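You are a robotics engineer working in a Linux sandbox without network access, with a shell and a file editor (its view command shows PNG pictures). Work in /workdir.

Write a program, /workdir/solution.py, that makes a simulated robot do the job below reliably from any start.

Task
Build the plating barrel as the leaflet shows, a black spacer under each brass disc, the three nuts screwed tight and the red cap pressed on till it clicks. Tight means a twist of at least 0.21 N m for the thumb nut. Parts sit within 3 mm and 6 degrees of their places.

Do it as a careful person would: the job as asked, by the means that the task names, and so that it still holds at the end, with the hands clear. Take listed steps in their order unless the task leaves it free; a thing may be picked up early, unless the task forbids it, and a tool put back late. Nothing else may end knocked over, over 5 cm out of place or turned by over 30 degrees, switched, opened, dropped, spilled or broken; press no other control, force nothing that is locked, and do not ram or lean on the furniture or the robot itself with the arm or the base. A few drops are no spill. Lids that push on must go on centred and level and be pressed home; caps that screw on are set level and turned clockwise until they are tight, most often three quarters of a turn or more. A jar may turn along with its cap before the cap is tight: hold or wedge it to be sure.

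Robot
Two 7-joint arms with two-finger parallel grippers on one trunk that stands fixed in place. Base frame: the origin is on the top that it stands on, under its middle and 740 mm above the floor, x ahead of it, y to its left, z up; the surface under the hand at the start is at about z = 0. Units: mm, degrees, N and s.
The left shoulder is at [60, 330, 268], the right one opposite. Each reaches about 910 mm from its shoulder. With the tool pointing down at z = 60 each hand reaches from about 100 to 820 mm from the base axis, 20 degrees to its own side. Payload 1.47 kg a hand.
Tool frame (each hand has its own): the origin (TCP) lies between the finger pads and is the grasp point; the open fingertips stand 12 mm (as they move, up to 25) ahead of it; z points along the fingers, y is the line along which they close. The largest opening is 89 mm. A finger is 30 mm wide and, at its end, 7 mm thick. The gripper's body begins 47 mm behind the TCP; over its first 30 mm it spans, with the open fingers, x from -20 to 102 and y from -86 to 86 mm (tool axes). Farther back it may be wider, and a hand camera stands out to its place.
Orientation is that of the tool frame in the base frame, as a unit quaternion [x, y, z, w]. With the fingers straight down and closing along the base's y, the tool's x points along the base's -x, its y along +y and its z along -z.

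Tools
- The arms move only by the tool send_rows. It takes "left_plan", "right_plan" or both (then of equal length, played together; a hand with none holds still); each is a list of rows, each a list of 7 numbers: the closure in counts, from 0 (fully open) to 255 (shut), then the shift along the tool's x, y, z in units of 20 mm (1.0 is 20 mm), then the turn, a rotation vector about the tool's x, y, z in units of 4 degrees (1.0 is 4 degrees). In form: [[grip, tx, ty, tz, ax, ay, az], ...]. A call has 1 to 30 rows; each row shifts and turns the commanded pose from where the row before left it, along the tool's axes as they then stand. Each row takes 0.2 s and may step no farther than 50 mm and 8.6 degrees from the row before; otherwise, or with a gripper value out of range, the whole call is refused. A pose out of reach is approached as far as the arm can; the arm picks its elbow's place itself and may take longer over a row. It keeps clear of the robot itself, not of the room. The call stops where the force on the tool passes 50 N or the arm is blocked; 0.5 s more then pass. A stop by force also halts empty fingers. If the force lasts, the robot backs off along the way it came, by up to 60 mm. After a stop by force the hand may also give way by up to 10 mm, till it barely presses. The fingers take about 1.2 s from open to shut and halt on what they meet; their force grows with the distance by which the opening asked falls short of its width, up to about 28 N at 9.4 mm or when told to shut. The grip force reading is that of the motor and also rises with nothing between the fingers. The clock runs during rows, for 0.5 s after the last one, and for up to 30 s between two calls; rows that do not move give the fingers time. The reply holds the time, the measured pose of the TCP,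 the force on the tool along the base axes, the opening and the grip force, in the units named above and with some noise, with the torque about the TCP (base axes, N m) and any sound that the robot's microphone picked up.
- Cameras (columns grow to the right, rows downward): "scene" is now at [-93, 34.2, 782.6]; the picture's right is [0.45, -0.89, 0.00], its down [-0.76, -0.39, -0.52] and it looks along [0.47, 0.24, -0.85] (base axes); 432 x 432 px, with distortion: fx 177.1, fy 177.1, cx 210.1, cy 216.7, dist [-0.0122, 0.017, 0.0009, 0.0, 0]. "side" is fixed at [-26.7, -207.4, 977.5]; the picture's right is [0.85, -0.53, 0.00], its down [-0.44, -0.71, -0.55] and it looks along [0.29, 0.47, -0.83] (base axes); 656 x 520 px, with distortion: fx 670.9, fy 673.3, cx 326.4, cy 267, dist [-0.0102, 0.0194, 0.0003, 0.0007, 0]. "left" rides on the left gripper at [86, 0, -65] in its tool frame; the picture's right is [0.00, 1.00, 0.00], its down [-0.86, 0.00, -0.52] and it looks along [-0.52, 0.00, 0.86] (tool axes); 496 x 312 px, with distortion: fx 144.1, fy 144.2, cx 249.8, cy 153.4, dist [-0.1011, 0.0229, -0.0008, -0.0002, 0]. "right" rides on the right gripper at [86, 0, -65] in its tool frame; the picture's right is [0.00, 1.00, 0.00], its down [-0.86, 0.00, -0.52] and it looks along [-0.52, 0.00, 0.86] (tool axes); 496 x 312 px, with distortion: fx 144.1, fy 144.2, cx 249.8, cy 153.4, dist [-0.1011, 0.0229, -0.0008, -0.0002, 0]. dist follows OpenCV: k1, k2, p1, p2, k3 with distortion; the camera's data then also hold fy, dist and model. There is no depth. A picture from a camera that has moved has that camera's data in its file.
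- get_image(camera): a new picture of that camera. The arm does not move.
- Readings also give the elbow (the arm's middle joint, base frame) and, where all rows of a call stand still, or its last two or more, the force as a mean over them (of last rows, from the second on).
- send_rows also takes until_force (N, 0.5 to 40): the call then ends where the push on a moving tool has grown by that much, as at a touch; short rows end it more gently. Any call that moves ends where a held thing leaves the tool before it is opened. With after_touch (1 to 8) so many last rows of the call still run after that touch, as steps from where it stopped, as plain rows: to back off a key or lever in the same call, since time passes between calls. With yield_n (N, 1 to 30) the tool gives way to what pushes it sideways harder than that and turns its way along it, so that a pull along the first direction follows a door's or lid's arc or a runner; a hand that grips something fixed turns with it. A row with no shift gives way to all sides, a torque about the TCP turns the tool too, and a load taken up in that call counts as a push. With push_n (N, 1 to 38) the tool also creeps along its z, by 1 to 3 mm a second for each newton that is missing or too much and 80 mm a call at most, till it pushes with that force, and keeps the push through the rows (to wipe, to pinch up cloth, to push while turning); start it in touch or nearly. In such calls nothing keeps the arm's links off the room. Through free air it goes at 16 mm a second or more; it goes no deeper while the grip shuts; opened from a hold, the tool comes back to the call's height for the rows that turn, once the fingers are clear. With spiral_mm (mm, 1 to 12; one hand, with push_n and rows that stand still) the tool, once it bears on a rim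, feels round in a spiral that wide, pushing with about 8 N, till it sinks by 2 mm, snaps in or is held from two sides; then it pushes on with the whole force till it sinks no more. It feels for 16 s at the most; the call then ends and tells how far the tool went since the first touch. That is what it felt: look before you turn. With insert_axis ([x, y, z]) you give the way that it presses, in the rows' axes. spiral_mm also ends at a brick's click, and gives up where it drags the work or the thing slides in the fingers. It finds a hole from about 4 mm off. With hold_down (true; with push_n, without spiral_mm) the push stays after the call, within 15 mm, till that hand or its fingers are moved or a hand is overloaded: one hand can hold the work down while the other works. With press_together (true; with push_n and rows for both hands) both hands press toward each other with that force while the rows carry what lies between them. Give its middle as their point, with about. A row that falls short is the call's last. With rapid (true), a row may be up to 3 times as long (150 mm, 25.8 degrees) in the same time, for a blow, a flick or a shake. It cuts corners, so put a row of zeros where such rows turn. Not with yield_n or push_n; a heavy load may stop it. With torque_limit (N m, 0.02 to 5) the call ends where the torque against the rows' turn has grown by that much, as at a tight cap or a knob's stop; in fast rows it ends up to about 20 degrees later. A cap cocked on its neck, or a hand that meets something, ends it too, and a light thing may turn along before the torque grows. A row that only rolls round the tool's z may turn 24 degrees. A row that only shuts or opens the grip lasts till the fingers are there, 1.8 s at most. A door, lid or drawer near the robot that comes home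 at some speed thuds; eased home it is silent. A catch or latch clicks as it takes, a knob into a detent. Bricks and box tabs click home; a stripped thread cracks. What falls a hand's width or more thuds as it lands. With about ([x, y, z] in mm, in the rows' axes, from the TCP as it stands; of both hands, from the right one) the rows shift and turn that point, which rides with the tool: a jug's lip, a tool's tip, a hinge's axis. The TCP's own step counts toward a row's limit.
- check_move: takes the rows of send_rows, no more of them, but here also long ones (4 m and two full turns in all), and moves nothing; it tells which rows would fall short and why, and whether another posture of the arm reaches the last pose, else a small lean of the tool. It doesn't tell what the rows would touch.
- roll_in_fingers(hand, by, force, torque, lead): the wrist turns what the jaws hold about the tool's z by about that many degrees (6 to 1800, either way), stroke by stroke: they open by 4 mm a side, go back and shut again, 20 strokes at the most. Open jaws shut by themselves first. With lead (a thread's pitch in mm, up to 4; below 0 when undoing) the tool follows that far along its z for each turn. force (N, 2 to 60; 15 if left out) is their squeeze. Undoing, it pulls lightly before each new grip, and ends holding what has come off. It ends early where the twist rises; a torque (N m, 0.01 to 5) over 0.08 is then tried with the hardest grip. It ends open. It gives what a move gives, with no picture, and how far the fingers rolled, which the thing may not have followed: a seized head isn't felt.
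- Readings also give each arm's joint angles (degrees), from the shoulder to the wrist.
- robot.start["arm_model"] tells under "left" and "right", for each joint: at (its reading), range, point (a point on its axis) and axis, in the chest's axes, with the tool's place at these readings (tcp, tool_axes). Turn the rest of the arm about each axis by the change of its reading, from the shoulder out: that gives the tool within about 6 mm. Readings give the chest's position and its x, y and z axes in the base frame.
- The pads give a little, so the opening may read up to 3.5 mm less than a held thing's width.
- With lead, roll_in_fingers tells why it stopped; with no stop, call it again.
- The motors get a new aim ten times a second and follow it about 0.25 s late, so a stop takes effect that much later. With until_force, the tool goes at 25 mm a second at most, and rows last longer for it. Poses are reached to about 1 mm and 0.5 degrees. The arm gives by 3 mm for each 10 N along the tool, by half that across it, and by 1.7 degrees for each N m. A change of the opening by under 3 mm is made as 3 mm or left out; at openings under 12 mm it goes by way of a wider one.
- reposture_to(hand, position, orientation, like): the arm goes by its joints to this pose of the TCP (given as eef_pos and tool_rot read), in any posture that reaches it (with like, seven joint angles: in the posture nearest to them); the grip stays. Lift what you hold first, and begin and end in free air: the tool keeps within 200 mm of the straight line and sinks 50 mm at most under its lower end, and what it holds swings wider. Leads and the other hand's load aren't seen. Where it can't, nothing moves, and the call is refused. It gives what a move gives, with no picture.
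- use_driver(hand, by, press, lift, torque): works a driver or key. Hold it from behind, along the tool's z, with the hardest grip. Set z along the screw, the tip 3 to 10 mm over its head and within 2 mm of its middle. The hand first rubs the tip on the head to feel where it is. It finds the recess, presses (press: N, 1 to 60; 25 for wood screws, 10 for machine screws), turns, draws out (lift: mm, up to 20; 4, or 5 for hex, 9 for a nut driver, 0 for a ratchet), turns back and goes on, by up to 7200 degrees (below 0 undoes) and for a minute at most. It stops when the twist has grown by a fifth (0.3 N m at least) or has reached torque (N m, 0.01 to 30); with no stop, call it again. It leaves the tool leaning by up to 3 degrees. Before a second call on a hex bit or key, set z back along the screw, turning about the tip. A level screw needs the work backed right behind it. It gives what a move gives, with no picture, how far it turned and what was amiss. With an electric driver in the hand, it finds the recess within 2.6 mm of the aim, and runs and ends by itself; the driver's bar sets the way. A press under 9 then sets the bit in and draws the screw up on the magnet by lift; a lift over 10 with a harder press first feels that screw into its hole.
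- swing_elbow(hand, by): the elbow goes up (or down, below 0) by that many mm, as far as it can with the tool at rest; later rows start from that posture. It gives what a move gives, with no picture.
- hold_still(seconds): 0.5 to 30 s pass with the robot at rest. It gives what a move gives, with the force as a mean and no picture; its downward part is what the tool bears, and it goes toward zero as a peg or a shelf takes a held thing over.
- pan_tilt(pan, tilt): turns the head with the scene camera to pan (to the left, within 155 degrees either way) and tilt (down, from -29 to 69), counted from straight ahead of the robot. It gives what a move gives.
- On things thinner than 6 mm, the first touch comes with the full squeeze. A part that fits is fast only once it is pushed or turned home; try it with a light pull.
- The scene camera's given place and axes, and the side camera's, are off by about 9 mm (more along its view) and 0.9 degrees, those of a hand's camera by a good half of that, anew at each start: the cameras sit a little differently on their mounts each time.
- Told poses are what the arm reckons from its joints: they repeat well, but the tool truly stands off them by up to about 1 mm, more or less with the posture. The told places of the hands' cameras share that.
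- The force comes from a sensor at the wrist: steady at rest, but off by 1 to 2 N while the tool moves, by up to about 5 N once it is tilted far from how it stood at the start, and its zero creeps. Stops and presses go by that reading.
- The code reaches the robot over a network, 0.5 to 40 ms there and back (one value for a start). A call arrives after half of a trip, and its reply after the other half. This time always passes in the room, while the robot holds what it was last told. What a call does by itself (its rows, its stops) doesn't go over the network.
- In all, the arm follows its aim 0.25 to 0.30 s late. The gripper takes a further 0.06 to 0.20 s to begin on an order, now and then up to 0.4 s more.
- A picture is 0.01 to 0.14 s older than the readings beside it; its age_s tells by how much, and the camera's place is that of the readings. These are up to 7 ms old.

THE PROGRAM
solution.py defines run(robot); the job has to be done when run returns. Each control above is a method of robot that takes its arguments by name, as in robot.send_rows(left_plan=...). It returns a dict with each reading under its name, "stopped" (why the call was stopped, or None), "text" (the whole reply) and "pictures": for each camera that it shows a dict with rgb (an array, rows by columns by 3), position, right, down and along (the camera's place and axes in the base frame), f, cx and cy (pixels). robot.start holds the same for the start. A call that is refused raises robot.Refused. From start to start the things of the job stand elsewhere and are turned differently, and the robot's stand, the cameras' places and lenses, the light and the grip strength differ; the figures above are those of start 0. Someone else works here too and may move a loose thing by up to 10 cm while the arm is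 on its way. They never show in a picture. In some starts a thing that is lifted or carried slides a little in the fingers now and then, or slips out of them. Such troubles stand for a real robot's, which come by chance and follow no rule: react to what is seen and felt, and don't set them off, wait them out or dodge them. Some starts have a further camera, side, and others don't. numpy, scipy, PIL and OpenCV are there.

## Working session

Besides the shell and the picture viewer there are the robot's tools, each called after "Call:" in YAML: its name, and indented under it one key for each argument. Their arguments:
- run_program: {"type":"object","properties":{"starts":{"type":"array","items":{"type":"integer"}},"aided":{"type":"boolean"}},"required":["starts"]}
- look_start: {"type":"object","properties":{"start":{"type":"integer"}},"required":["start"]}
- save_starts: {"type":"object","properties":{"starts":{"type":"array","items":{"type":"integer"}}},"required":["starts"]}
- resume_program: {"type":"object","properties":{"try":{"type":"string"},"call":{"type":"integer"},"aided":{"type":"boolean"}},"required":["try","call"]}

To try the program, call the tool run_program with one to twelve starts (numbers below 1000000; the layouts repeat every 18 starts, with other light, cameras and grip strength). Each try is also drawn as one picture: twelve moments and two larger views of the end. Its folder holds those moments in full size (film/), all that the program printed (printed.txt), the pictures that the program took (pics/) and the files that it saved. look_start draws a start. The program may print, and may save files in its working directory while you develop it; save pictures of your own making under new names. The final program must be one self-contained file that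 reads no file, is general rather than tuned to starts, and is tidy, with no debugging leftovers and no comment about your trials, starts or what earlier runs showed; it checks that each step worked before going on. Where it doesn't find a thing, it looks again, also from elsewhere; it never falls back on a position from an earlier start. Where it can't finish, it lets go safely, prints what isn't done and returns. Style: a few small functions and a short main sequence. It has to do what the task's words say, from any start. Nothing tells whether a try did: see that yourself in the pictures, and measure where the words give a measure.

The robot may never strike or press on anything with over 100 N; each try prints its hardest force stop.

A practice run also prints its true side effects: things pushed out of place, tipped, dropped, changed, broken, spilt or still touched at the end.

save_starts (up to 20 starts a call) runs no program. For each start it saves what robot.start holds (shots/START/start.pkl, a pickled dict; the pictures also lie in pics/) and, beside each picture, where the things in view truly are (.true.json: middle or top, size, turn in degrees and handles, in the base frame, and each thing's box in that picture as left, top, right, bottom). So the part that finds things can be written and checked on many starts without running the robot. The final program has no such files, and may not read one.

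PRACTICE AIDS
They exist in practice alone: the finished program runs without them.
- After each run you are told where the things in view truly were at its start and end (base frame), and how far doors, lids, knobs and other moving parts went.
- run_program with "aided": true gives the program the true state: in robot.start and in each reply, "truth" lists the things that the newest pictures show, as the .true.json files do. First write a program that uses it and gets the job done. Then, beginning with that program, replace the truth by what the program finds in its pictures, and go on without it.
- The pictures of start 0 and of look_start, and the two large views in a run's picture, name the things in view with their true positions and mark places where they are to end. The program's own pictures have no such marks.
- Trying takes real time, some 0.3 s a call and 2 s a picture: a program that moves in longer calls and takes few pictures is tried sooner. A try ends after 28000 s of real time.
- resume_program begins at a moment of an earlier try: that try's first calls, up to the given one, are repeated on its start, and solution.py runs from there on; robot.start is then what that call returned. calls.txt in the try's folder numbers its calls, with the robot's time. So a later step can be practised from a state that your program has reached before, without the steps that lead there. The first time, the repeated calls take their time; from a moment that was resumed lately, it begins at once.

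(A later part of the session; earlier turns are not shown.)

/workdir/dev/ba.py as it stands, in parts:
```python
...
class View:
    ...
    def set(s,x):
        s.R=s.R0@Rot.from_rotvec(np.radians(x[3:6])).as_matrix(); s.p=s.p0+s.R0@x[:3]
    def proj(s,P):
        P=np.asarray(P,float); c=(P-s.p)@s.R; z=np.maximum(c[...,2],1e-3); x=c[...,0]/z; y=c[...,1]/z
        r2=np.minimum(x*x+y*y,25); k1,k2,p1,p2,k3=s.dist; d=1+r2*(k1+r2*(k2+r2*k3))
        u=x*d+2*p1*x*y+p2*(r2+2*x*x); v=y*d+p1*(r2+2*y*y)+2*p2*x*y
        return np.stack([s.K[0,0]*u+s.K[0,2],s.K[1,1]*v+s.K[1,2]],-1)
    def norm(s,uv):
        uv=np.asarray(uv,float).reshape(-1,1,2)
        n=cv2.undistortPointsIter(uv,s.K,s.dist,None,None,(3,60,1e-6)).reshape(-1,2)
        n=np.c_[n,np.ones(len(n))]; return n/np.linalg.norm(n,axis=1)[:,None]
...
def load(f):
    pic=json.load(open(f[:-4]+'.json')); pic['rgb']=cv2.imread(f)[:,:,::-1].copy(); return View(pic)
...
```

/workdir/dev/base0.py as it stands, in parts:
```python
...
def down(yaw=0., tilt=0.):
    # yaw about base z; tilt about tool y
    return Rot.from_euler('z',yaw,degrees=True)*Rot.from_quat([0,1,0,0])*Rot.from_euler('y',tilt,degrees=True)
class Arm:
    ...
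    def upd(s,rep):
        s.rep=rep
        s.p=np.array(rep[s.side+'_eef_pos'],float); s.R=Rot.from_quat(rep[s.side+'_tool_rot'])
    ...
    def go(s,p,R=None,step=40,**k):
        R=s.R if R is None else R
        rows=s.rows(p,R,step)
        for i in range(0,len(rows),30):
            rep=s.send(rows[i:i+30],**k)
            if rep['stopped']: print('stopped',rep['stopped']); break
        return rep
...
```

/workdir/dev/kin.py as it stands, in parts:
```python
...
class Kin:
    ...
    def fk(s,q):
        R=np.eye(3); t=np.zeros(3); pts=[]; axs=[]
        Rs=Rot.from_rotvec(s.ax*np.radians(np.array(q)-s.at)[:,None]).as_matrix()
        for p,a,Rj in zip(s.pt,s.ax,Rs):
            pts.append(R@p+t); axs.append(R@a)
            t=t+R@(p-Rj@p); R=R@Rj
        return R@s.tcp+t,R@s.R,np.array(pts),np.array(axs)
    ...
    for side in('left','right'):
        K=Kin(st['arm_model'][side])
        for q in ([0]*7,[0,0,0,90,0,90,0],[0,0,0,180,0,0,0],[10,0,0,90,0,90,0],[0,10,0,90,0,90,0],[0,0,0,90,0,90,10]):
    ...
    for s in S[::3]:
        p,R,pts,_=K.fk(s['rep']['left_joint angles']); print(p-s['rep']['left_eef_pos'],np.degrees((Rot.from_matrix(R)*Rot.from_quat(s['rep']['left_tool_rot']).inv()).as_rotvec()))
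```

```bash
cd /workdir; cat > dev/geo.py <<'E'
import sys; sys.path.insert(0,'/workdir/dev')
from ba import *
from scipy.ndimage import map_coordinates, gaussian_filter
np.set_printoptions(suppress=True,precision=2,linewidth=160)
def ring(c,r,z,n=48,a0=0):
    a=np.linspace(0,2*np.pi,n,endpoint=False)+a0; u=np.c_[np.cos(a),np.sin(a),0*a]
    return np.array([c[0],c[1],z])+r*u, np.c_[-u[:,1],u[:,0],0*a]
def find(v,ch,P,T,sign,reach=2.0):
    uv=v.proj(P); t=v.proj(P+0.1*T)-uv; t/=np.linalg.norm(t,axis=1)[:,None]; n=np.c_[-t[:,1],t[:,0]]
    s=np.arange(-reach-.5,reach+.51,.125); q=uv[:,None]+s[None,:,None]*n[:,None]
    pr=map_coordinates(ch,[q[...,1],q[...,0]],order=3,mode='nearest')
    g=(pr[:,8:]-pr[:,:-8]); g=g*np.reshape(sign,(-1,1)) if np.any(sign) else abs(g); s=s[4:-4]
    k=g.argmax(1); w=g.max(1); ok=(k>0)&(k<len(s)-1)&(w>0)
    return uv+s[k][:,None]*n,n,w*ok
def grey(v): return gaussian_filter(v.rgb.astype(float).mean(2),0.5)
def circle(v,ch,c,r,z,sign,fitr=True,reach=2):
    th=np.array([c[0],c[1],r],float)
    for it in range(4):
        P,T=ring(th,th[2],z); q,n,w=find(v,ch,P,T,sign,reach); ok=w>0.2*np.median(w)
        f=lambda t:np.r_[np.sum((v.proj(ring(t,t[2],z)[0])-q)*n,1)[ok],(t[2]-r)*(0 if fitr else 30)]
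        o=least_squares(f,th,loss='cauchy',f_scale=0.3); th=o.x
    return th,np.median(abs(o.fun))
def shots(run):
    S=pickle.load(open(glob.glob(f'/workdir/runs/{run}_*/shots.pkl')[0],'rb')); return [View(s['pic']) for s in S],S
E
cat > dev/t1.py <<'E'
from geo import *
V,S=shots('004'); V=V[:17]
x=np.array([5,-1,-.7,.24,-.29,.08]); W=np.array([300,238,20.])
for it in range(3):
    obs=[]
    for v in V:
        v.set(x); ch=grey(v)
        top=v.top(W,W[2],10,.5).mean(2); top=gaussian_filter(top,3); k=np.unravel_index(top.argmin(),top.shape); c=W[:2]+[k[1]*.5-10,10-k[0]*.5]
        th,e=circle(v,ch,c,4.7,W[2],1); th2,e2=circle(v,ch,th,13,W[2],-1)
        obs.append(v.proj([*th[:2],W[2]]))
        if it==2: print(th,e.round(2),th2,e2.round(2))
    def f(t):
        r=[]
        for v,o in zip(V,obs): v.set(t[:6]); r+=list(v.proj(t[6:9])-o)
        return np.r_[r,(t[8]-20)*1]
    o=least_squares(f,np.r_[x,W],loss='soft_l1',f_scale=.2); x=o.x[:6]; W=o.x[6:]
    print(x,W,o.fun.std(),np.sqrt(np.diag(np.linalg.inv(o.jac.T@o.jac)))*o.fun.std())
np.save('/workdir/dev/x0left.npy',x)
ims=[]
for i in (0,2,6,10,14,15):
    V[i].set(x); ims.append(V[i].top(W,110,90,0.36))
cv2.imwrite('/workdir/view/a.png',np.vstack([np.hstack(ims[:3]),np.hstack(ims[3:])])[:,:,::-1]*1.6)
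E
cd dev; python3 t1.py
```

```text
[ 4.12 -5.94  4.06 -0.01  0.01  0.02] [299.63 238.54  20.  ] 0.1335897511345055 [0.34 0.33 0.31 0.08 0.09 0.07 0.06 0.06 0.13]
[ 4.12 -5.94  4.04 -0.01  0.01  0.01] [299.62 238.54  20.  ] 0.13492067469726704 [0.35 0.34 0.31 0.08 0.09 0.07 0.06 0.06 0.13]
[299.46 238.33   5.36] 0.12 [299.76 238.45  14.76] 0.14
[299.97 238.25   5.47] 0.13 [299.94 238.46  15.08] 0.12
[299.76 238.89   4.81] 0.15 [299.73 238.85  14.87] 0.14
[299.51 238.76   5.01] 0.11 [299.32 238.84  15.15] 0.12
[299.51 238.6    5.57] 0.11 [299.5  239.06  14.82] 0.12
[299.83 238.39   5.11] 0.13 [299.42 238.44  14.97] 0.13
[299.61 238.64   5.16] 0.13 [299.64 238.65  14.7 ] 0.13
[299.34 238.37   5.19] 0.12 [299.48 238.38  15.06] 0.12
[299.61 238.62   5.12] 0.13 [299.59 238.43  14.72] 0.23
[299.94 238.32   5.13] 0.1 [299.69 238.93  14.91] 0.12
[299.26 238.38   5.27] 0.12 [299.91 238.52  14.77] 0.13
[299.74 238.48   5.42] 0.11 [299.7  238.79  14.98] 0.1
[299.83 238.86   5.19] 0.23 [299.76 238.48  14.83] 0.12
[299.77 238.49   5.43] 0.12 [299.78 238.51  15.03] 0.22
[299.53 238.43   5.15] 0.11 [299.91 238.67  14.85] 0.12
[299.53 238.57   5.06] 0.11 [299.34 238.84  14.78] 0.12
[299.56 238.55   4.94] 0.12 [299.25 238.39  14.87] 0.13
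[ 4.15 -5.97  4.03 -0.02  0.    0.01] [299.62 238.54  20.  ] 0.13504689719356597 [0.34 0.33 0.32 0.08 0.09 0.07 0.06 0.06 0.14][ WARN:0@4.202] global loadsave.cpp:1063 imwrite_ Unsupported depth image for selected encoder is fallbacked to CV_8U.
```

View /workdir/view/a.png

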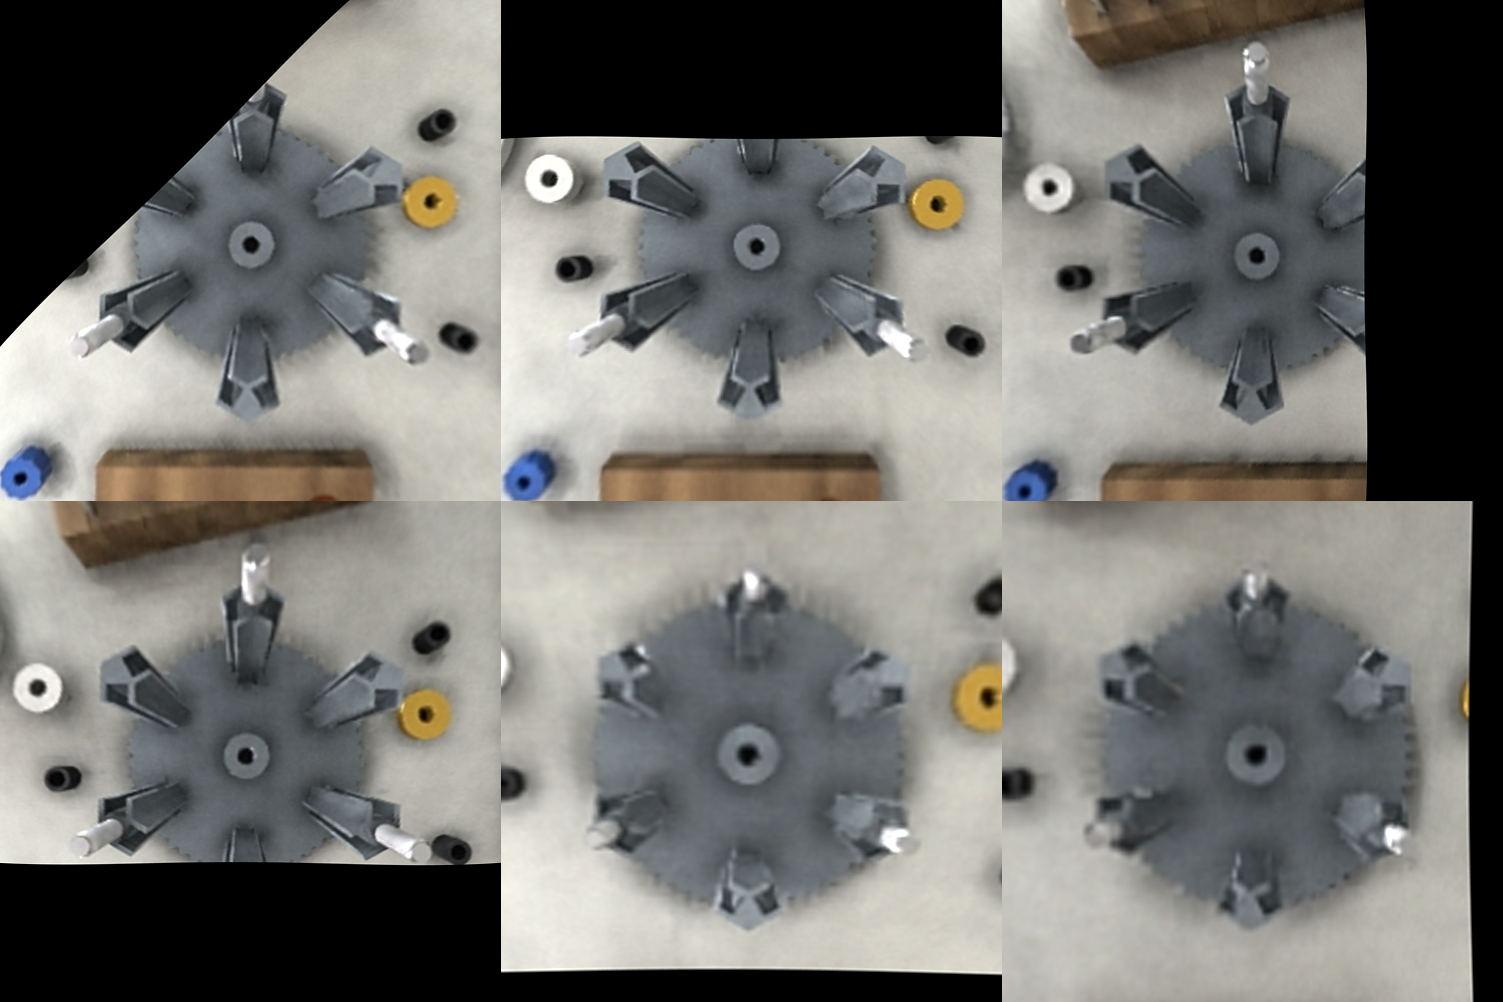

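```bash
cd /workdir/dev; cat > t2.py <<'E'
from geo import *
V,S=shots('004'); V=V[:17]+V[19:22]
V+=[load(f) for f in sorted(glob.glob('/workdir/runs/002_start0/pics/*_left.png'))]
x=np.load('x0left.npy'); x[:3]-=6*np.array([0,-.52,.86])
# (centre, r, z, sign, channel)
def chan(v,k):
    im=gaussian_filter(v.rgb.astype(float),(.5,.5,0))
    return {'g':im.mean(2),'y':im[...,0]+im[...,1]-2*im[...,2]}[k]
C={'hubhole':([299.6,238.5,26],5,1,'g'),'hub':([299.6,238.5,26],15,-1,'g'),'bushhole':([161,284,22],5,1,'g'),
 'platehubhole':([237,614,24],9,1,'g'),'dischole':([429,268,8],5,1,'y')}
C={k:[np.array(c[0],float),*c[1:]] for k,c in C.items()}
for it in range(3):
    obs=[]
    for k,(c,r,sg,cn) in C.items():
        rs=[]
        for v in V:
            v.set(x); uv=v.proj(c); d=v.p-c
            if not(10<uv[0]<486 and 10<uv[1]<175) or np.hypot(*d[:2])>0.75*d[2] or d[2]>350: continue
            try: th,e=circle(v,chan(v,cn),c,r,c[2],sg)
            except Exception: continue
            if e<.25 and abs(th[2]-r)<1.2: obs.append((k,v,v.proj([*th[:2],c[2]]))); rs.append(th[2])
        if it==2: print(k,len(rs),np.median(rs),np.std(rs))
    K=list(C)
    def f(t):
        r=[]
        for k,v,o in obs: v.set(t[:6]); i=6+3*K.index(k); r+=list(v.proj(t[i:i+3])-o)
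        z=t[8::3]
        return np.r_[r,(z[2:]-[22,24,8])*.3]
    o=least_squares(f,np.r_[x,np.concatenate([C[k][0] for k in K])],loss='soft_l1',f_scale=.2); x=o.x[:6]
    for i,k in enumerate(K): C[k][0]=o.x[6+3*i:9+3*i]
    print(x,o.x[6:].reshape(-1,3),o.fun.std())
np.save('/workdir/dev/x0left.npy',x)
for v in V: v.set(x)
W=C['hub'][0]
def stack(z,yaw0,posts,half=16,res=.08,R0=60):
    acc=[]
    g=np.arange(-half,half,res); X,Y=np.meshgrid(g,R0-g)
    for v in V[:14]:
        for k in posts:
            a=np.radians(yaw0+60*k-90); P=np.stack([W[0]+X*np.cos(a)-Y*np.sin(a),W[1]+X*np.sin(a)+Y*np.cos(a),np.full_like(X,z)],-1)
            uv=v.proj(P).astype(np.float32)
            if uv[...,1].min()<0 or uv[...,1].max()>180 or uv[...,0].min()<0 or uv[...,0].max()>495: continue
            acc.append(cv2.remap(v.rgb,uv[...,0],uv[...,1],cv2.INTER_CUBIC).astype(float))
    im=np.clip(np.mean(acc,0)*2,0,255).astype(np.uint8); cv2.putText(im,f'{z} n{len(acc)}',(5,15),0,.5,(255,0,0)); return im
ims=[stack(z,-91,(0,2,4)) for z in (102,104,106,108)]+[stack(z,-91,(1,3,5)) for z in (128,130,131,132)]
cv2.imwrite('/workdir/view/a.png',np.vstack([np.hstack(ims[:4]),np.hstack(ims[4:])])[:,:,::-1])
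E
python3 t2.py
```

```text
[ 4.53 -2.38 -0.97  0.09 -0.11  0.03] [[299.59 238.53  26.17]
 [299.64 238.58  26.44]
 [160.93 284.39  22.55]
 [236.38 613.79  24.  ]
 [428.79 268.72   7.49]] 0.1790741408494555
[ 4.55 -2.36 -1.02  0.09 -0.12  0.02] [[299.6  238.53  26.21]
 [299.64 238.58  26.49]
 [160.91 284.37  22.54]
 [236.38 613.76  24.  ]
 [428.81 268.75   7.5 ]] 0.17921976111533397
hubhole 26 5.131025267396037 0.24619377536896866
hub 25 14.852229862773132 0.12590107098567166
bushhole 16 5.619802522620849 0.3137869474903467
platehubhole 1 10.132327119990613 0.0
dischole 9 4.737182796401246 0.2886162872897107
[ 4.55 -2.37 -1.01  0.09 -0.12  0.02] [[299.6  238.53  26.21]
 [299.64 238.58  26.49]
 [160.9  284.38  22.51]
 [236.39 613.77  24.  ]
 [428.8  268.74   7.53]] 0.17936538291895573
```

View /workdir/view/a.png

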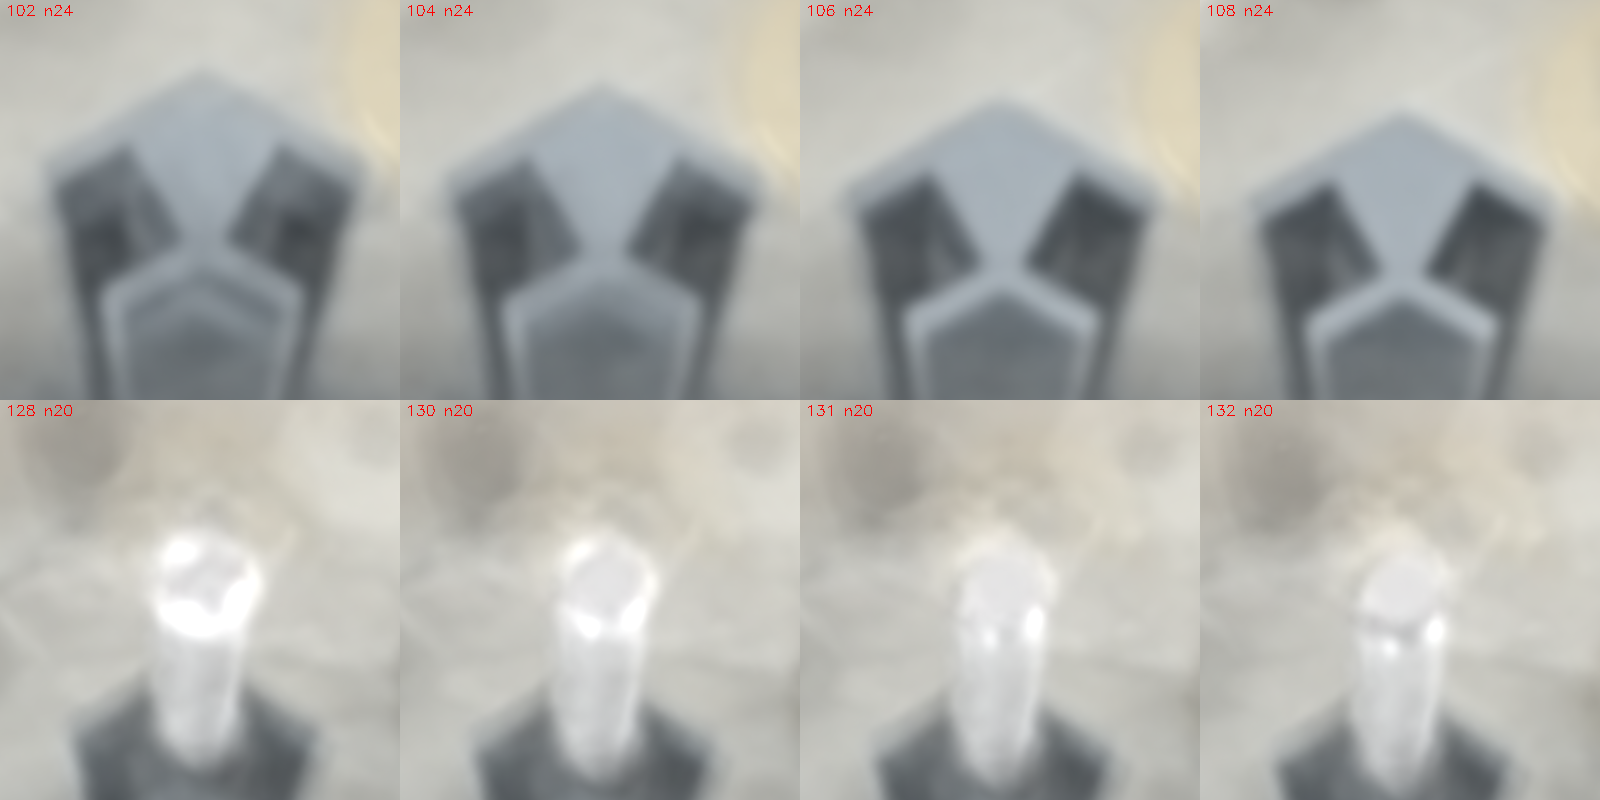

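```bash
cd /workdir; cat >> dev/kin.py <<'E'

from scipy.optimize import least_squares
def ik(K,p,yaw,R,side,bend=0.):
    sg=-1 if side=='left' else 1
    d=np.array(p)-K.pt[0]; az=np.degrees(np.arctan2(d[1],d[0])); r=np.hypot(*d[:2])
    q0=np.array([sg*az,-40+(r-250)*.2,0,np.clip(165-(r-250)*.25,20,160),bend,60,np.clip(-sg*(180+yaw-az),-170,170)])
    def f(q):
        pp,RR,_,_=K.fk(q)
        return np.r_[pp-p,200*Rot.from_matrix(RR@R.T).as_rotvec(),.002*q[2],.002*q[4],.03*max(0,q[3]-166),.03*max(0,abs(q[6])-165),.03*max(0,-75-q[1])]
    o=least_squares(f,np.clip(q0,K.rng[:,0]+3,K.rng[:,1]-3),bounds=(K.rng[:,0]+2,K.rng[:,1]-2))
    return o.x,np.linalg.norm(o.fun[:6])
E
cat dev/base0.py > solution.py; cat >> solution.py <<'E'
sys.path.insert(0,'/workdir/dev')
from kin import *
np.set_printoptions(suppress=True,precision=1,linewidth=160)
def run(robot):
    L=Arm(robot,'left'); R=Arm(robot,'right')
    K=Kin(robot.start['arm_model']['left'])
    def rep_to(p,yaw,bend=0):
        Rt=down(yaw); q,e=ik(K,p,yaw,Rt.as_matrix(),'left',bend); t0=time.time(); ts=L.rep['time']
        try:
            rep=robot.reposture_to(hand='left',position=list(map(float,p)),orientation=Rt.as_quat().tolist(),like=q.tolist()); L.upd(rep)
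            print('to',p,yaw,'e',round(e,2),q,'\n    ->',L.p,np.array(rep['left_joint angles']),rep['stopped'],round(rep['time']-ts,1),round(time.time()-t0,1),[ (k,v) for k,v in rep.items() if not k.startswith(('left','right_','chest','head','text','time','pict','stopped'))])
            return True
        except robot.Refused as ex: print('refused',p,yaw,round(e,2),q,ex); return False
    R.go([400,-450,350],down())
    rep_to([350,330,300],-90); rep_to([350,0,300],-180); rep_to([250,600,300],-200);rep_to([250,600,300],20); rep_to([350,330,300],-270)
    for r in (190,160,135,110):
        for rel in (-45,-90,-135,-180,-225,-270,-315):
            for bend in (40,-40):
                if rep_to([60+r*.707,330+r*.707,220],45+rel,bend):
                    c=robot.check_move(left_plan=[[0,0,0,1,0,0,0]]*10); print('      ',r,rel,bend,c['text'][:230])
E
```

```text
(no output)
```

Call:
run_program:
  starts: [14]

```text
start 14: the program ran to its end; ended at 89 s after 100 calls; force stops 0; side effects: none; picture: runs/005_start14/film.png
truly, at the start (base frame, mm): barrel gear wheel middle [293.0, -160.0, 65.0], turned -91.0 degrees; punched panel middle [121.0, -22.0, 53.0], turned -88.0 degrees; punched panel middle [155.0, -21.0, 53.0], turned -88.0 degrees; punched panel middle [189.0, -19.0, 53.0], turned -88.0 degrees; punched panel middle [223.0, -18.0, 53.0], turned -88.0 degrees; punched panel middle [257.0, -17.0, 53.0], turned -88.0 degrees; punched panel middle [291.0, -16.0, 53.0], turned -88.0 degrees; contact rod middle [340.0, -348.0, 74.0], turned -83.0 degrees; spacer middle [429.0, -78.0, 8.0], turned -94.0 degrees; contact disc middle [147.0, -118.0, 4.0], turned 50.0 degrees; spacer middle [140.0, -249.0, 8.0], turned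 104.0 degrees; contact disc middle [285.0, -411.0, 22.0], turned -83.0 degrees; spacer middle [238.0, -271.0, 8.0], turned -67.0 degrees; contact disc middle [292.0, -467.0, 22.0], turned -83.0 degrees; end plate middle [249.0, 203.0, 12.0], turned 112.0 degrees; bearing bush middle [437.0, -123.0, 11.0], turned -10.0 degrees
truly, at the end (base frame, mm): barrel gear wheel middle [293.0, -160.0, 65.0], turned -91.0 degrees; punched panel middle [121.0, -22.0, 53.0], turned -88.0 degrees; punched panel middle [155.0, -21.0, 53.0], turned -88.0 degrees; punched panel middle [189.0, -19.0, 53.0], turned -88.0 degrees; punched panel middle [223.0, -18.0, 53.0], turned -88.0 degrees; punched panel middle [257.0, -17.0, 53.0], turned -88.0 degrees; punched panel middle [291.0, -16.0, 53.0], turned -88.0 degrees; contact rod middle [340.0, -348.0, 74.0], turned -83.0 degrees; spacer middle [429.0, -78.0, 8.0], turned -94.0 degrees; contact disc middle [147.0, -118.0, 4.0], turned 50.0 degrees; spacer middle [140.0, -249.0, 8.0], turned 104.0 degrees; contact disc middle [285.0, -411.0, 22.0], turned -83.0 degrees; spacer middle [238.0, -271.0, 8.0], turned -67.0 degrees; contact disc middle [292.0, -467.0, 22.0], turned -83.0 degrees; end plate middle [249.0, 203.0, 12.0], turned 112.0 degrees; bearing bush middle [437.0, -123.0, 11.0], turned -10.0 degrees
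6, 7, 8, 9, 10 (row 6: joint 2, 4 at its end (1 is at the shoulder); short by 5.0 mm and 0.0 degrees; no clear posture reaches the last pose from here; it does with the tool turned by [-15.0, 0.0, 0
to [155.445, 425.445, 220] -270 e 0.0 [ -45.   -79.8    0.   166.8    0.    93.  -135. ] 
    -> [155.4 425.6 220.2] [ -41.3  -79.7   -2.6  166.7   -2.3   93.  -131.8] None 0.8 0.9 []
       135 -315 -40 left hand would fall short: row 6, 7, 8, 9, 10 (row 6: joint 2, 4 at its end (1 is at the shoulder); short by 5.0 mm and 0.0 degrees; no clear posture reaches the last pose from here; it does with the tool turned by [-15.0, 0.0, 0
refused [137.76999999999998, 407.77, 220] 0 0.01 [-45.  -87.6   0.  167.9   0.   99.7 135. ] it found no way there; nothing moved
refused [137.76999999999998, 407.77, 220] 0 0.01 [-45.  -87.6   0.  167.9   0.   99.7 135. ] it found no way there; nothing moved
refused [137.76999999999998, 407.77, 220] -45 0.01 [-45.  -87.6   0.  167.9   0.   99.7  90. ] it found no way there; nothing moved
refused [137.76999999999998, 407.77, 220] -45 0.01 [-45.  -87.6   0.  167.9   0.   99.7  90. ] it found no way there; nothing moved
refused [137.76999999999998, 407.77, 220] -90 0.01 [-45.  -87.6   0.  167.9   0.   99.7  45. ] it found no way there; nothing moved
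refused [137.76999999999998, 407.77, 220] -90 0.01 [-45.  -87.6   0.  167.9   0.   99.7  45. ] it found no way there; nothing moved
refused [137.76999999999998, 407.77, 220] -135 0.01 [-45.  -87.6   0.  167.9   0.   99.7  -0. ] it found no way there; nothing moved
refused [137.76999999999998, 407.77, 220] -135 0.01 [-45.  -87.6   0.  167.9   0.   99.7  -0. ] it found no way there; nothing moved
refused [137.76999999999998, 407.77, 220] -180 0.01 [-45.  -87.6   0.  167.9   0.   99.7 -45. ] it found no way there; nothing moved
refused [137.76999999999998, 407.77, 220] -180 0.01 [-45.  -87.6   0.  167.9   0.   99.7 -45. ] it found no way there; nothing moved
refused [137.76999999999998, 407.77, 220] -225 0.01 [-45.  -87.6   0.  167.9   0.   99.7 -90. ] it found no way there; nothing moved
refused [137.76999999999998, 407.77, 220] -225 0.01 [-45.  -87.6   0.  167.9   0.   99.7 -90. ] it found no way there; nothing moved
refused [137.76999999999998, 407.77, 220] -270 0.01 [ -45.   -87.6    0.   167.9    0.    99.7 -135. ] it found no way there; nothing moved
refused [137.76999999999998, 407.77, 220] -270 0.01 [ -45.   -87.6    0.   167.9    0.    99.7 -135. ] it found no way there; nothing moved
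```

```bash
cd /workdir; cut -c1-250 runs/005_start14/printed.txt | awk 'NR<=10 || (NR-10)%6<=3 && (NR-10)%6>0' | head -85
```

```text
to [350, 330, 300] -90 e 0.0 [  0.  -37.5  -0.  137.9   0.   79.6  90. ] 
    -> [349.8 330.  300.2] [ -2.1 -37.6   1.5 138.    0.9  79.6  88.9] None 6.4 6.6 []
to [350, 0, 300] -180 e 0.0 [ 48.7  -7.7  -0.  113.5   0.   74.2  48.7] 
    -> [350.3   0.7 299.6] [ 46.3  -7.9   2.2 113.8   0.1  74.   48.7] None 2.6 3.9 []
to [250, 600, 300] -200 e 0.0 [-54.9 -29.2  -0.  132.4   0.   76.8 -74.9] 
    -> [250.1 600.3 299.9] [-54.9 -29.3   0.1 132.5  -0.1  76.6 -74.7] None 4.0 5.4 []
to [250, 600, 300] 20 e 0.0 [-54.9 -29.2  -0.  132.4   0.   76.8 145.1] 
    -> [250.2 600.3 299.5] [-55.2 -29.2   0.2 132.5   0.2  76.7 145. ] None 5.1 6.8 []
to [350, 330, 300] -270 e 0.0 [ -0.  -37.5  -0.  137.9   0.   79.6 -90. ] 
    -> [350.1 329.8 299.6] [  1.7 -37.5  -1.2 137.9  -0.8  79.6 -88.8] None 5.6 7.1 []
to [194.32999999999998, 464.33, 220] 0 e 0.0 [-45.  -62.8  -0.  162.6   0.   80.2 135. ] 
    -> [194.5 464.2 219.7] [-45.2 -62.9   0.1 162.7   0.2  80.2 135. ] None 5.2 7.1 []
       190 -45 40 every row is in reach
to [194.32999999999998, 464.33, 220] -45 e 0.0 [-45.  -62.8  -0.  162.6   0.   80.2  90. ] 
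    -> [194.7 464.2 219.7] [-45.3 -62.7   0.3 162.6   0.3  80.2  89.5] None 1.8 2.1 []
       190 -90 40 every row is in reach
to [194.32999999999998, 464.33, 220] -90 e 0.0 [-45.  -62.8  -0.  162.6   0.   80.2  45. ] 
    -> [195.  464.  220.4] [-44.2 -62.7  -0.4 162.4  -0.4  80.3  45.7] None 1.8 2.1 []
       190 -135 40 every row is in reach
to [194.32999999999998, 464.33, 220] -135 e 0.0 [-45.  -62.8  -0.  162.6   0.   80.2   0. ] 
    -> [195.  464.  220.2] [-44.4 -62.8  -0.1 162.5  -0.3  80.2   0.6] None 1.8 2.3 []
       190 -180 40 every row is in reach
to [194.32999999999998, 464.33, 220] -180 e 0.0 [-45.  -62.8  -0.  162.6   0.   80.2 -45. ] 
    -> [195.  464.1 220.1] [-44.9 -62.9   0.3 162.6   0.   80.2 -44.6] None 1.7 2.2 []
       190 -225 40 every row is in reach
to [194.32999999999998, 464.33, 220] -225 e 0.0 [-45.  -62.8  -0.  162.6   0.   80.2 -90. ] 
    -> [194.9 464.3 220. ] [-43.  -62.8  -1.3 162.6  -1.3  80.2 -88.3] None 1.7 2.0 []
       190 -270 40 every row is in reach
to [194.32999999999998, 464.33, 220] -270 e 0.0 [ -45.   -62.8   -0.   162.6    0.    80.2 -135. ] 
    -> [194.9 464.2 219.8] [ -41.4  -62.9   -2.5  162.7   -2.4   80.2 -132.2] None 1.7 2.1 []
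       190 -315 40 every row is in reach
to [173.12, 443.12, 220] 0 e 0.0 [-45.  -72.   -0.  165.2   0.   86.8 135. ] 
    -> [173.2 443.3 219.8] [-46.5 -71.9   1.  165.2   1.   86.7 133.7] None 6.1 6.9 []
       160 -45 40 left hand would fall short: row 7, 8, 9, 10 (row 7: joint 4, 7 at its end (1 is at the shoulder); short by 9.0 mm and 0.0 degrees; another posture of the arm reaches the last pose)
to [173.12, 443.12, 220] -45 e 0.0 [-45.  -72.   -0.  165.2   0.   86.8  90. ] 
    -> [174.2 443.2 219.6] [-45.6 -71.7   0.7 165.2   0.5  86.5  89.4] None 1.7 2.1 []
       160 -90 40 left hand would fall short: row 8, 9, 10 (row 8: joint 2, 4 at its end (1 is at the shoulder); short by 7.0 mm and 0.0 degrees; no clear posture reaches the last pose from here; it does with the tool turned by [-11.0, 11.0, 0.0] d
to [173.12, 443.12, 220] -90 e 0.0 [-45.  -72.   -0.  165.2   0.   86.8  45. ] 
    -> [174.2 443.2 219.4] [-44.2 -71.8  -0.3 165.2  -0.4  86.5  45.8] None 1.7 2.0 []
       160 -135 40 left hand would fall short: row 8, 9, 10 (row 8: joint 2, 4 at its end (1 is at the shoulder); short by 7.0 mm and 0.0 degrees; another posture of the arm reaches the last pose)
to [173.12, 443.12, 220] -135 e 0.0 [-45.  -72.   -0.  165.2   0.   86.8   0. ] 
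    -> [173.2 443.7 220.1] [-43.9 -72.   -0.7 165.2  -0.8  86.7   0.9] None 1.7 2.2 []
       160 -180 40 left hand would fall short: row 8, 9, 10 (row 8: joint 2, 4 at its end (1 is at the shoulder); short by 7.0 mm and 0.0 degrees; another posture of the arm reaches the last pose)
to [173.12, 443.12, 220] -180 e 0.0 [-45.  -72.   -0.  165.2   0.   86.8 -45. ] 
    -> [173.1 442.8 219.9] [-46.  -72.    0.9 165.2   0.7  86.8 -45.7] None 1.8 2.1 []
       160 -225 40 left hand would fall short: row 8, 9, 10 (row 8: joint 2, 4 at its end (1 is at the shoulder); short by 7.0 mm and 0.0 degrees; another posture of the arm reaches the last pose)
to [173.12, 443.12, 220] -225 e 0.0 [-45.  -72.   -0.  165.2   0.   86.8 -90. ] 
    -> [173.4 442.9 219.8] [-44.5 -71.9   0.  165.2  -0.2  86.7 -89.3] None 1.8 2.2 []
       160 -270 40 left hand would fall short: row 8, 9, 10 (row 8: joint 2, 4 at its end (1 is at the shoulder); short by 7.0 mm and 0.0 degrees; no clear posture reaches the last pose from here; it does with the tool turned by [-15.0, 0.0, 0.0] de
to [173.12, 443.12, 220] -270 e 0.0 [ -45.   -72.    -0.   165.2    0.    86.8 -135. ] 
    -> [173.5 443.1 219.6] [ -41.3  -72.    -2.3  165.2   -2.3   86.7 -132.1] None 1.7 2.0 []
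       160 -315 40 left hand would fall short: row 8, 9, 10 (row 8: joint 2, 4 at its end (1 is at the shoulder); short by 7.0 mm and 0.0 degrees; another posture of the arm reaches the last pose)
to [155.445, 425.445, 220] 0 e 0.0 [-45.  -79.8   0.  166.8   0.   93.  135. ] 
    -> [155.9 425.3 220.1] [-46.7 -79.7   1.1 166.8   1.1  92.9 133.5] None 6.0 7.5 []
       135 -45 40 left hand would fall short: row 6, 7, 8, 9, 10 (row 6: joint 4, 7 at its end (1 is at the shoulder); short by 17.0 mm and 0.0 degrees; another posture of the arm reaches the last pose)
refused [155.445, 425.445, 220] -45 0.0 [-45.  -79.8   0.  166.8   0.   93.   90. ] it found no way there; nothing moved
refused [155.445, 425.445, 220] -45 0.0 [-45.  -79.8   0.  166.8   0.   93.   90. ] it found no way there; nothing moved
to [155.445, 425.445, 220] -90 e 0.0 [-45.  -79.8   0.  166.8   0.   93.   45. ] 
    -> [155.7 425.5 219.9] [-44.7 -79.9  -0.1 166.9  -0.1  92.9  45.2] None 0.9 0.8 []
       135 -135 -40 left hand would fall short: row 6, 7, 8, 9, 10 (row 6: joint 2, 4 at its end (1 is at the shoulder); short by 5.0 mm and 0.0 degrees; another posture of the arm reaches the last pose)
to [155.445, 425.445, 220] -135 e 0.0 [-45.  -79.8   0.  166.8   0.   93.   -0. ] 
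    -> [155.9 425.5 219.7] [-43.7 -79.8  -0.7 166.9  -0.7  92.8   1.2] None 0.8 0.9 []
       135 -180 -40 left hand would fall short: row 6, 7, 8, 9, 10 (row 6: joint 2, 4 at its end (1 is at the shoulder); short by 5.0 mm and 0.0 degrees; another posture of the arm reaches the last pose)
to [155.445, 425.445, 220] -180 e 0.0 [-45.  -79.8   0.  166.8   0.   93.  -45. ] 
    -> [155.8 425.4 219.7] [-42.4 -79.8  -1.5 166.9  -1.5  92.9 -42.8] None 0.9 0.8 []
       135 -225 -40 left hand would fall short: row 6, 7, 8, 9, 10 (row 6: joint 2, 4 at its end (1 is at the shoulder); short by 5.0 mm and 0.0 degrees; another posture of the arm reaches the last pose)
refused [155.445, 425.445, 220] -225 0.0 [-45.  -79.8   0.  166.8   0.   93.  -90. ] it found no way there; nothing moved
       135 -315 40 left hand would fall short: row 6, 7, 8, 9, 10 (row 6: joint 2, 4 at its end (1 is at the shoulder); short by 5.0 mm and 0.0 degrees; no clear posture reaches the last pose from here; it does with the tool turned by [-15.0, 0.0, 0
to [155.445, 425.445, 220] -270 e 0.0 [ -45.   -79.8    0.   166.8    0.    93.  -135. ] 
    -> [155.4 425.6 220.2] [ -41.3  -79.7   -2.6  166.7   -2.3   93.  -131.8] None 0.8 0.9 []
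refused [137.76999999999998, 407.77, 220] -45 0.01 [-45.  -87.6   0.  167.9   0.   99.7  90. ] it found no way there; nothing moved
refused [137.76999999999998, 407.77, 220] -45 0.01 [-45.  -87.6   0.  167.9   0.   99.7  90. ] it found no way there; nothing moved
refused [137.76999999999998, 407.77, 220] -90 0.01 [-45.  -87.6   0.  167.9   0.   99.7  45. ] it found no way there; nothing moved
refused [137.76999999999998, 407.77, 220] -180 0.01 [-45.  -87.6   0.  167.9   0.   99.7 -45. ] it found no way there; nothing moved
refused [137.76999999999998, 407.77, 220] -180 0.01 [-45.  -87.6   0.  167.9   0.   99.7 -45. ] it found no way there; nothing moved
refused [137.76999999999998, 407.77, 220] -225 0.01 [-45.  -87.6   0.  167.9   0.   99.7 -90. ] it found no way there; nothing moved
```

```bash
cd /workdir/dev; cat > t3.py <<'E'
from kin import *
from base0 import down
np.set_printoptions(suppress=True,precision=0,linewidth=160)
st=pickle.load(open('/workdir/shots/0/start.pkl','rb')); K=Kin(st['arm_model']['left'])
for r,z in ((135,100),(120,100),(160,20),(135,20),(135,220),(110,220)):
    p=np.array([60+r,330,z]); R=down(-180).as_matrix(); q=np.array([0,-100,0,175,0,100,0.])
    for j7 in (0,15,30,45,60,75,90,110):
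        def f(q):
            pp,RR,_,_=K.fk(q); return np.r_[pp-p,200*Rot.from_matrix(RR@R.T).as_rotvec(),q[6]-j7]
        o=least_squares(f,q); q=o.x; print(r,z,j7,q,round(o.cost,2),K.fk(q)[2][3]-[60,330,0],K.fk(q)[2][5]-[60,330,0])
E
python3 t3.py
```

```text
135 100 0 [  0. -89.   0. 188.   0.  80.   0.] 0.0 [-292.    0.  328.] [ 59.   0. 347.]
135 100 15 [ 12. -90. -22. 187. -22.  84.  15.] 0.0 [-283.   81.  314.] [ 62.  20. 347.]
135 100 30 [ 26. -98. -42. 185. -42.  94.  30.] 0.0 [-249.  163.  267.] [ 69.  38. 347.]
135 100 45 [  43. -113.  -56.  183.  -55.  112.   45.] 0.0 [-177.  222.  179.] [ 81.  54. 347.]
135 100 60 [  61. -135.  -62.  180.  -62.  135.   60.] 0.0 [-70. 218.  78.] [ 97.  66. 347.]
135 100 75 [  82. -153.  -55.  176.  -61.  155.   75.] 0.0 [ 20. 166.  22.] [115.  73. 347.]
135 100 90 [ 107. -161.  -39.  173.  -55.  166.   90.] 0.0 [ 71. 117.   4.] [135.  76. 347.]
135 100 110 [ 137. -164.  -17.  170.  -44.  173.  110.] 0.0 [105.  76.   0.] [161.  71. 347.]
120 100 0 [   0. -101.    0.  190.    0.   91.    0.] 0.0 [-298.    0.  266.] [ 44.   0. 347.]
120 100 15 [  11. -102.  -23.  189.  -22.   94.   15.] 0.0 [-287.   79.  253.] [ 47.  20. 347.]
120 100 30 [  25. -109.  -42.  187.  -40.  103.   30.] 0.0 [-248.  154.  211.] [ 54.  38. 347.]
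120 100 45 [  41. -122.  -55.  185.  -53.  119.   45.] 0.0 [-172.  205.  138.] [ 66.  54. 347.]
120 100 60 [  58. -139.  -60.  182.  -58.  138.   60.] 0.0 [-74. 204.  64.] [ 82.  66. 347.]
120 100 75 [  78. -153.  -55.  178.  -57.  154.   75.] 0.0 [  8. 165.  20.] [100.  73. 347.]
120 100 90 [ 101. -161.  -41.  175.  -52.  164.   90.] 0.0 [ 59. 125.   4.] [120.  76. 347.]
120 100 110 [ 130. -164.  -22.  172.  -41.  171.  110.] 0.0 [96. 85. -1.] [146.  71. 347.]
160 20 0 [  -0. -156.   -0.  214.   -0.  121.    0.] 0.0 [-168.    0.   22.] [ 84.   0. 267.]
160 20 15 [  51. -126.   73.  215.   56.  110.   15.] 0.0 [-194.  161.  110.] [ 87.  20. 267.]
160 20 30 [ 60. -89.  90. 217.  90.  91.  24.] 33.98 [-190.  229.  271.] [ 95.  24. 268.]
160 20 45 [ 66. -89.  91. 219.  90.  92.  29.] 203.07 [-166.  247.  271.] [102.  20. 269.]
160 20 60 [ 71. -89.  91. 220.  90.  93.  34.] 521.58 [-143.  261.  272.] [108.  16. 270.]
160 20 75 [ 76. -88.  92. 221.  90.  94.  38.] 994.79 [-122.  272.  275.] [113.  10. 271.]
160 20 90 [ 80. -88.  92. 221.  90.  95.  43.] 1626.0 [-102.  280.  278.] [117.   5. 272.]
160 20 110 [ 85. -86.  92. 222.  90.  96.  48.] 2716.81 [-76. 287. 284.] [120.  -4. 272.]
135 20 0 [  -0. -126.   -0.  207.   -0.   99.   -0.] 0.0 [-268.   -0.  137.] [ 59.   0. 267.]
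135 20 15 [ 42. -90.  90. 210.  90.  91.  12.] 15.37 [-254.  155.  269.] [ 66.  11. 268.]
135 20 30 [ 51. -90.  91. 213.  90.  93.  20.] 116.53 [-224.  197.  266.] [ 76.  13. 270.]
135 20 45 [ 59. -90.  92. 215.  90.  95.  26.] 335.09 [-195.  225.  265.] [ 84.  11. 271.]
135 20 60 [ 66. -90.  93. 216.  90.  96.  32.] 685.3 [-168.  246.  265.] [ 90.   8. 272.]
135 20 75 [ 72. -90.  93. 217.  90.  98.  38.] 1175.32 [-142.  261.  266.] [ 95.   3. 273.]
135 20 90 [ 77. -89.  94. 218.  90.  98.  43.] 1810.1 [-118.  273.  269.] [ 99.  -3. 274.]
135 20 110 [ 83. -88.  94. 218.  90.  99.  50.] 2886.69 [-86. 285. 275.] [102. -12. 274.]
135 220 0 [  0. -80.   0. 167.  -0.  93.   0.] 0.0 [-279.    0.  372.] [ 59.   0. 467.]
135 220 15 [ 17. -81. -10. 166. -10.  95.  15.] 0.0 [-266.   93.  364.] [ 62.  20. 467.]
135 220 30 [ 35. -85. -19. 166. -20.  99.  30.] 0.0 [-227.  179.  340.] [ 69.  38. 467.]
135 220 45 [ 52. -92. -26. 164. -27. 106.  45.] 0.0 [-162.  247.  303.] [ 81.  54. 467.]
135 220 60 [  70. -101.  -30.  162.  -33.  116.   60.] 0.0 [-79. 287. 258.] [ 97.  66. 467.]
135 220 75 [  87. -110.  -30.  160.  -35.  126.   75.] 0.0 [ 10. 292. 213.] [115.  73. 467.]
135 220 90 [ 104. -117.  -27.  158.  -35.  136.   90.] 0.0 [ 91. 268. 176.] [135.  76. 467.]
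135 220 110 [ 125. -124.  -20.  155.  -31.  146.  110.] 0.0 [170. 211. 145.] [161.  71. 467.]
110 220 0 [  0. -88.   0. 168.   0. 100.   0.] 0.0 [-291.    0.  333.] [ 34.   0. 467.]
110 220 15 [ 17. -89.  -8. 168.  -9. 101.  15.] 0.0 [-277.   92.  326.] [ 37.  20. 467.]
110 220 30 [ 34. -92. -16. 167. -16. 105.  30.] 0.0 [-237.  175.  308.] [ 44.  38. 467.]
110 220 45 [ 51. -97. -21. 166. -23. 111.  45.] 0.0 [-174.  241.  279.] [ 56.  54. 467.]
110 220 60 [  67. -104.  -25.  164.  -27.  118.   60.] 0.0 [-94. 282. 245.] [ 72.  66. 467.]
110 220 75 [  84. -111.  -25.  162.  -29.  126.   75.] 0.0 [ -8. 292. 210.] [ 90.  73. 467.]
110 220 90 [ 101. -117.  -23.  161.  -29.  134.   90.] 0.0 [ 72. 275. 180.] [110.  76. 467.]
110 220 110 [ 121. -123.  -18.  158.  -26.  143.  110.] 0.0 [156. 226. 152.] [136.  71. 467.]
```

```bash
cd /workdir/dev; cat > t3.py <<'E'
from kin import *
from base0 import down
np.set_printoptions(suppress=True,precision=0,linewidth=160)
st=pickle.load(open('/workdir/shots/0/start.pkl','rb')); K=Kin(st['arm_model']['left'])
for j5 in (160,135,110):
  for r,z in ((110,20),(110,250),(135,100),(135,250),(160,20),(200,20),(200,250),(280,20),(280,150),(280,300),(400,20),(400,250),(520,20),(520,250)):
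    p=np.array([60+r,330,z]); R=down(0).as_matrix(); q=np.array([0,-20+(r-150)*.15,0,160-(r-150)*.2,j5,-40,0.])
    def f(q):
            pp,RR,_,_=K.fk(q); return np.r_[pp-p,200*Rot.from_matrix(RR@R.T).as_rotvec(),q[4]-j5]
    o=least_squares(f,q); q=o.x; print(r,z,q,round(o.cost,2),K.fk(q)[2][3]-[60,330,0],K.fk(q)[2][5]-[60,330,0])
E
python3 t3.py
```

```text
110 20 [ 44. -13. -31. 172. 160. -20.  32.] 0.0 [  3.  35. 564.] [175. -40. 267.]
110 250 [ 65. -56. -24. 152. 160. -82.  54.] 0.0 [-71. 206. 470.] [154. -62. 497.]
135 100 [ 42. -29. -29. 165. 160. -43.  31.] 0.0 [-60.  88. 546.] [200. -40. 347.]
135 250 [ 58. -49. -26. 148. 160. -78.  44.] 0.0 [-79. 173. 497.] [189. -53. 497.]
160 20 [ 81.  -7. -73. 162. 160. -21.  27.] 0.0 [ 46.  29. 561.] [227. -35. 267.]
200 20 [-416.    9.  423.  154.  160.  -23.   25.] 0.0 [ 77.  29. 554.] [269. -33. 267.]
200 250 [ 57. -34. -36. 138. 160. -72.  32.] 0.0 [-44. 123. 535.] [264. -41. 497.]
280 20 [-26.  18.  32. 138. 160. -28.  22.] 0.0 [130.  33. 534.] [350. -29. 267.]
280 150 [ 90. -16. -80. 133. 160. -52.  24.] 0.0 [ 52.  71. 553.] [350. -30. 397.]
280 300 [ 257.   23. -237.  116.  160.  -78.   26.] 0.0 [ 23.  98. 548.] [348. -34. 547.]
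400 20 [-16.  34.  23. 110. 160. -40.  18.] 0.0 [202.  38. 483.] [472. -24. 267.]
400 250 [-43.  23.  57.  95. 160. -73.  19.] 0.0 [133.  62. 527.] [472. -24. 497.]
520 20 [-10.  56.  20.  70. 160. -57.  13.] 0.0 [269.  30. 392.] [594. -17. 267.]
520 250 [ -9.  49.  27.  44. 160. -90.   9.] 0.0 [252.  17. 425.] [595. -12. 497.]
110 20 [ 74. -24. -50. 177. 135. -27.  69.] 0.0 [ 14.  98. 549.] [137. -71. 267.]
110 250 [108. -77. -28. 156. 152. -98.  97.] 158.39 [107. 255. 378.] [105. -75. 495.]
135 100 [ 80. -53. -50. 170. 135. -60.  71.] 0.0 [  4. 217. 472.] [159. -72. 347.]
135 250 [ 111.  -79.  -33.  154.  147. -101.   97.] 78.51 [127. 251. 366.] [127. -75. 495.]
160 20 [ 90. -19. -73. 167. 135. -26.  60.] 0.0 [ 51.  81. 550.] [198. -66. 267.]
200 20 [ 287.   19. -273.  158.  135.  -28.   56.] 0.0 [ 80.  80. 543.] [243. -63. 267.]
200 250 [ 119.  -85.  -42.  147.  135. -109.   96.] 0.0 [170. 235. 334.] [192. -76. 497.]
280 20 [ 130.  -27. -117.  141.  135.  -34.   49.] 0.0 [133.  87. 519.] [329. -58. 267.]
280 150 [ 460.  -41. -435.  137.  135.  -64.   53.] 0.0 [ 82. 171. 498.] [326. -61. 397.]
280 300 [109. -58. -56. 121. 135. -97.  64.] 0.0 [117. 206. 449.] [314. -68. 547.]
400 20 [-35.  42.  50. 113. 135. -47.  41.] 0.0 [204.  95. 462.] [458. -49. 267.]
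400 250 [-55.  45.  91.  99. 135. -84.  42.] 0.0 [161. 138. 476.] [457. -50. 497.]
520 20 [-22.  62.  46.  73. 135. -63.  28.] 0.0 [270.  70. 373.] [587. -35. 267.]
520 250 [-19.  55.  59.  47. 135. -95.  20.] 0.0 [256.  40. 414.] [591. -27. 497.]
110 20 [ 94. -50. -68. 183. 110. -49.  97.] 0.0 [ 64. 207. 472.] [100. -75. 267.]
110 250 [108. -78. -29. 156. 151. -99.  97.] 885.94 [111. 255. 374.] [108. -75. 493.]
135 100 [ 116. -116.  -64.  179.  116. -117.  115.] 20.52 [163. 224. 160.] [104. -69. 344.]
135 250 [ 112.  -80.  -33.  154.  146. -101.   98.] 678.51 [131. 251. 362.] [130. -75. 493.]
160 20 [ 98. -43. -78. 172. 110. -45.  87.] 0.0 [ 79. 181. 491.] [163. -76. 267.]
200 20 [105. -43. -87. 164. 110. -46.  82.] 0.0 [101. 176. 486.] [211. -75. 267.]
200 250 [ 121.  -87.  -42.  148.  134. -111.   98.] 294.14 [179. 231. 323.] [191. -75. 494.]
280 20 [116. -49. -99. 146. 110. -52.  72.] 0.0 [147. 180. 455.] [303. -72. 267.]
280 150 [ 116.  -88.  -67.  143.  110. -102.   82.] 0.0 [173. 240. 297.] [290. -75. 397.]
280 300 [ 136.  -90.  -41.  128.  124. -126.   95.] 106.76 [234. 180. 308.] [274. -76. 545.]
400 20 [-50.  62.  73. 117. 110. -64.  58.] 0.0 [210. 169. 393.] [440. -65. 267.]
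400 250 [ -48.   76.  114.  103.  110. -109.   62.] 0.0 [223. 176. 359.] [436. -67. 497.]
520 20 [-32.  75.  70.  76. 110. -75.  39.] 0.0 [271. 109. 327.] [579. -48. 267.]
520 250 [ -23.   66.   89.   50.  110. -104.   29.] 0.0 [267.  58. 387.] [586. -37. 497.]
```

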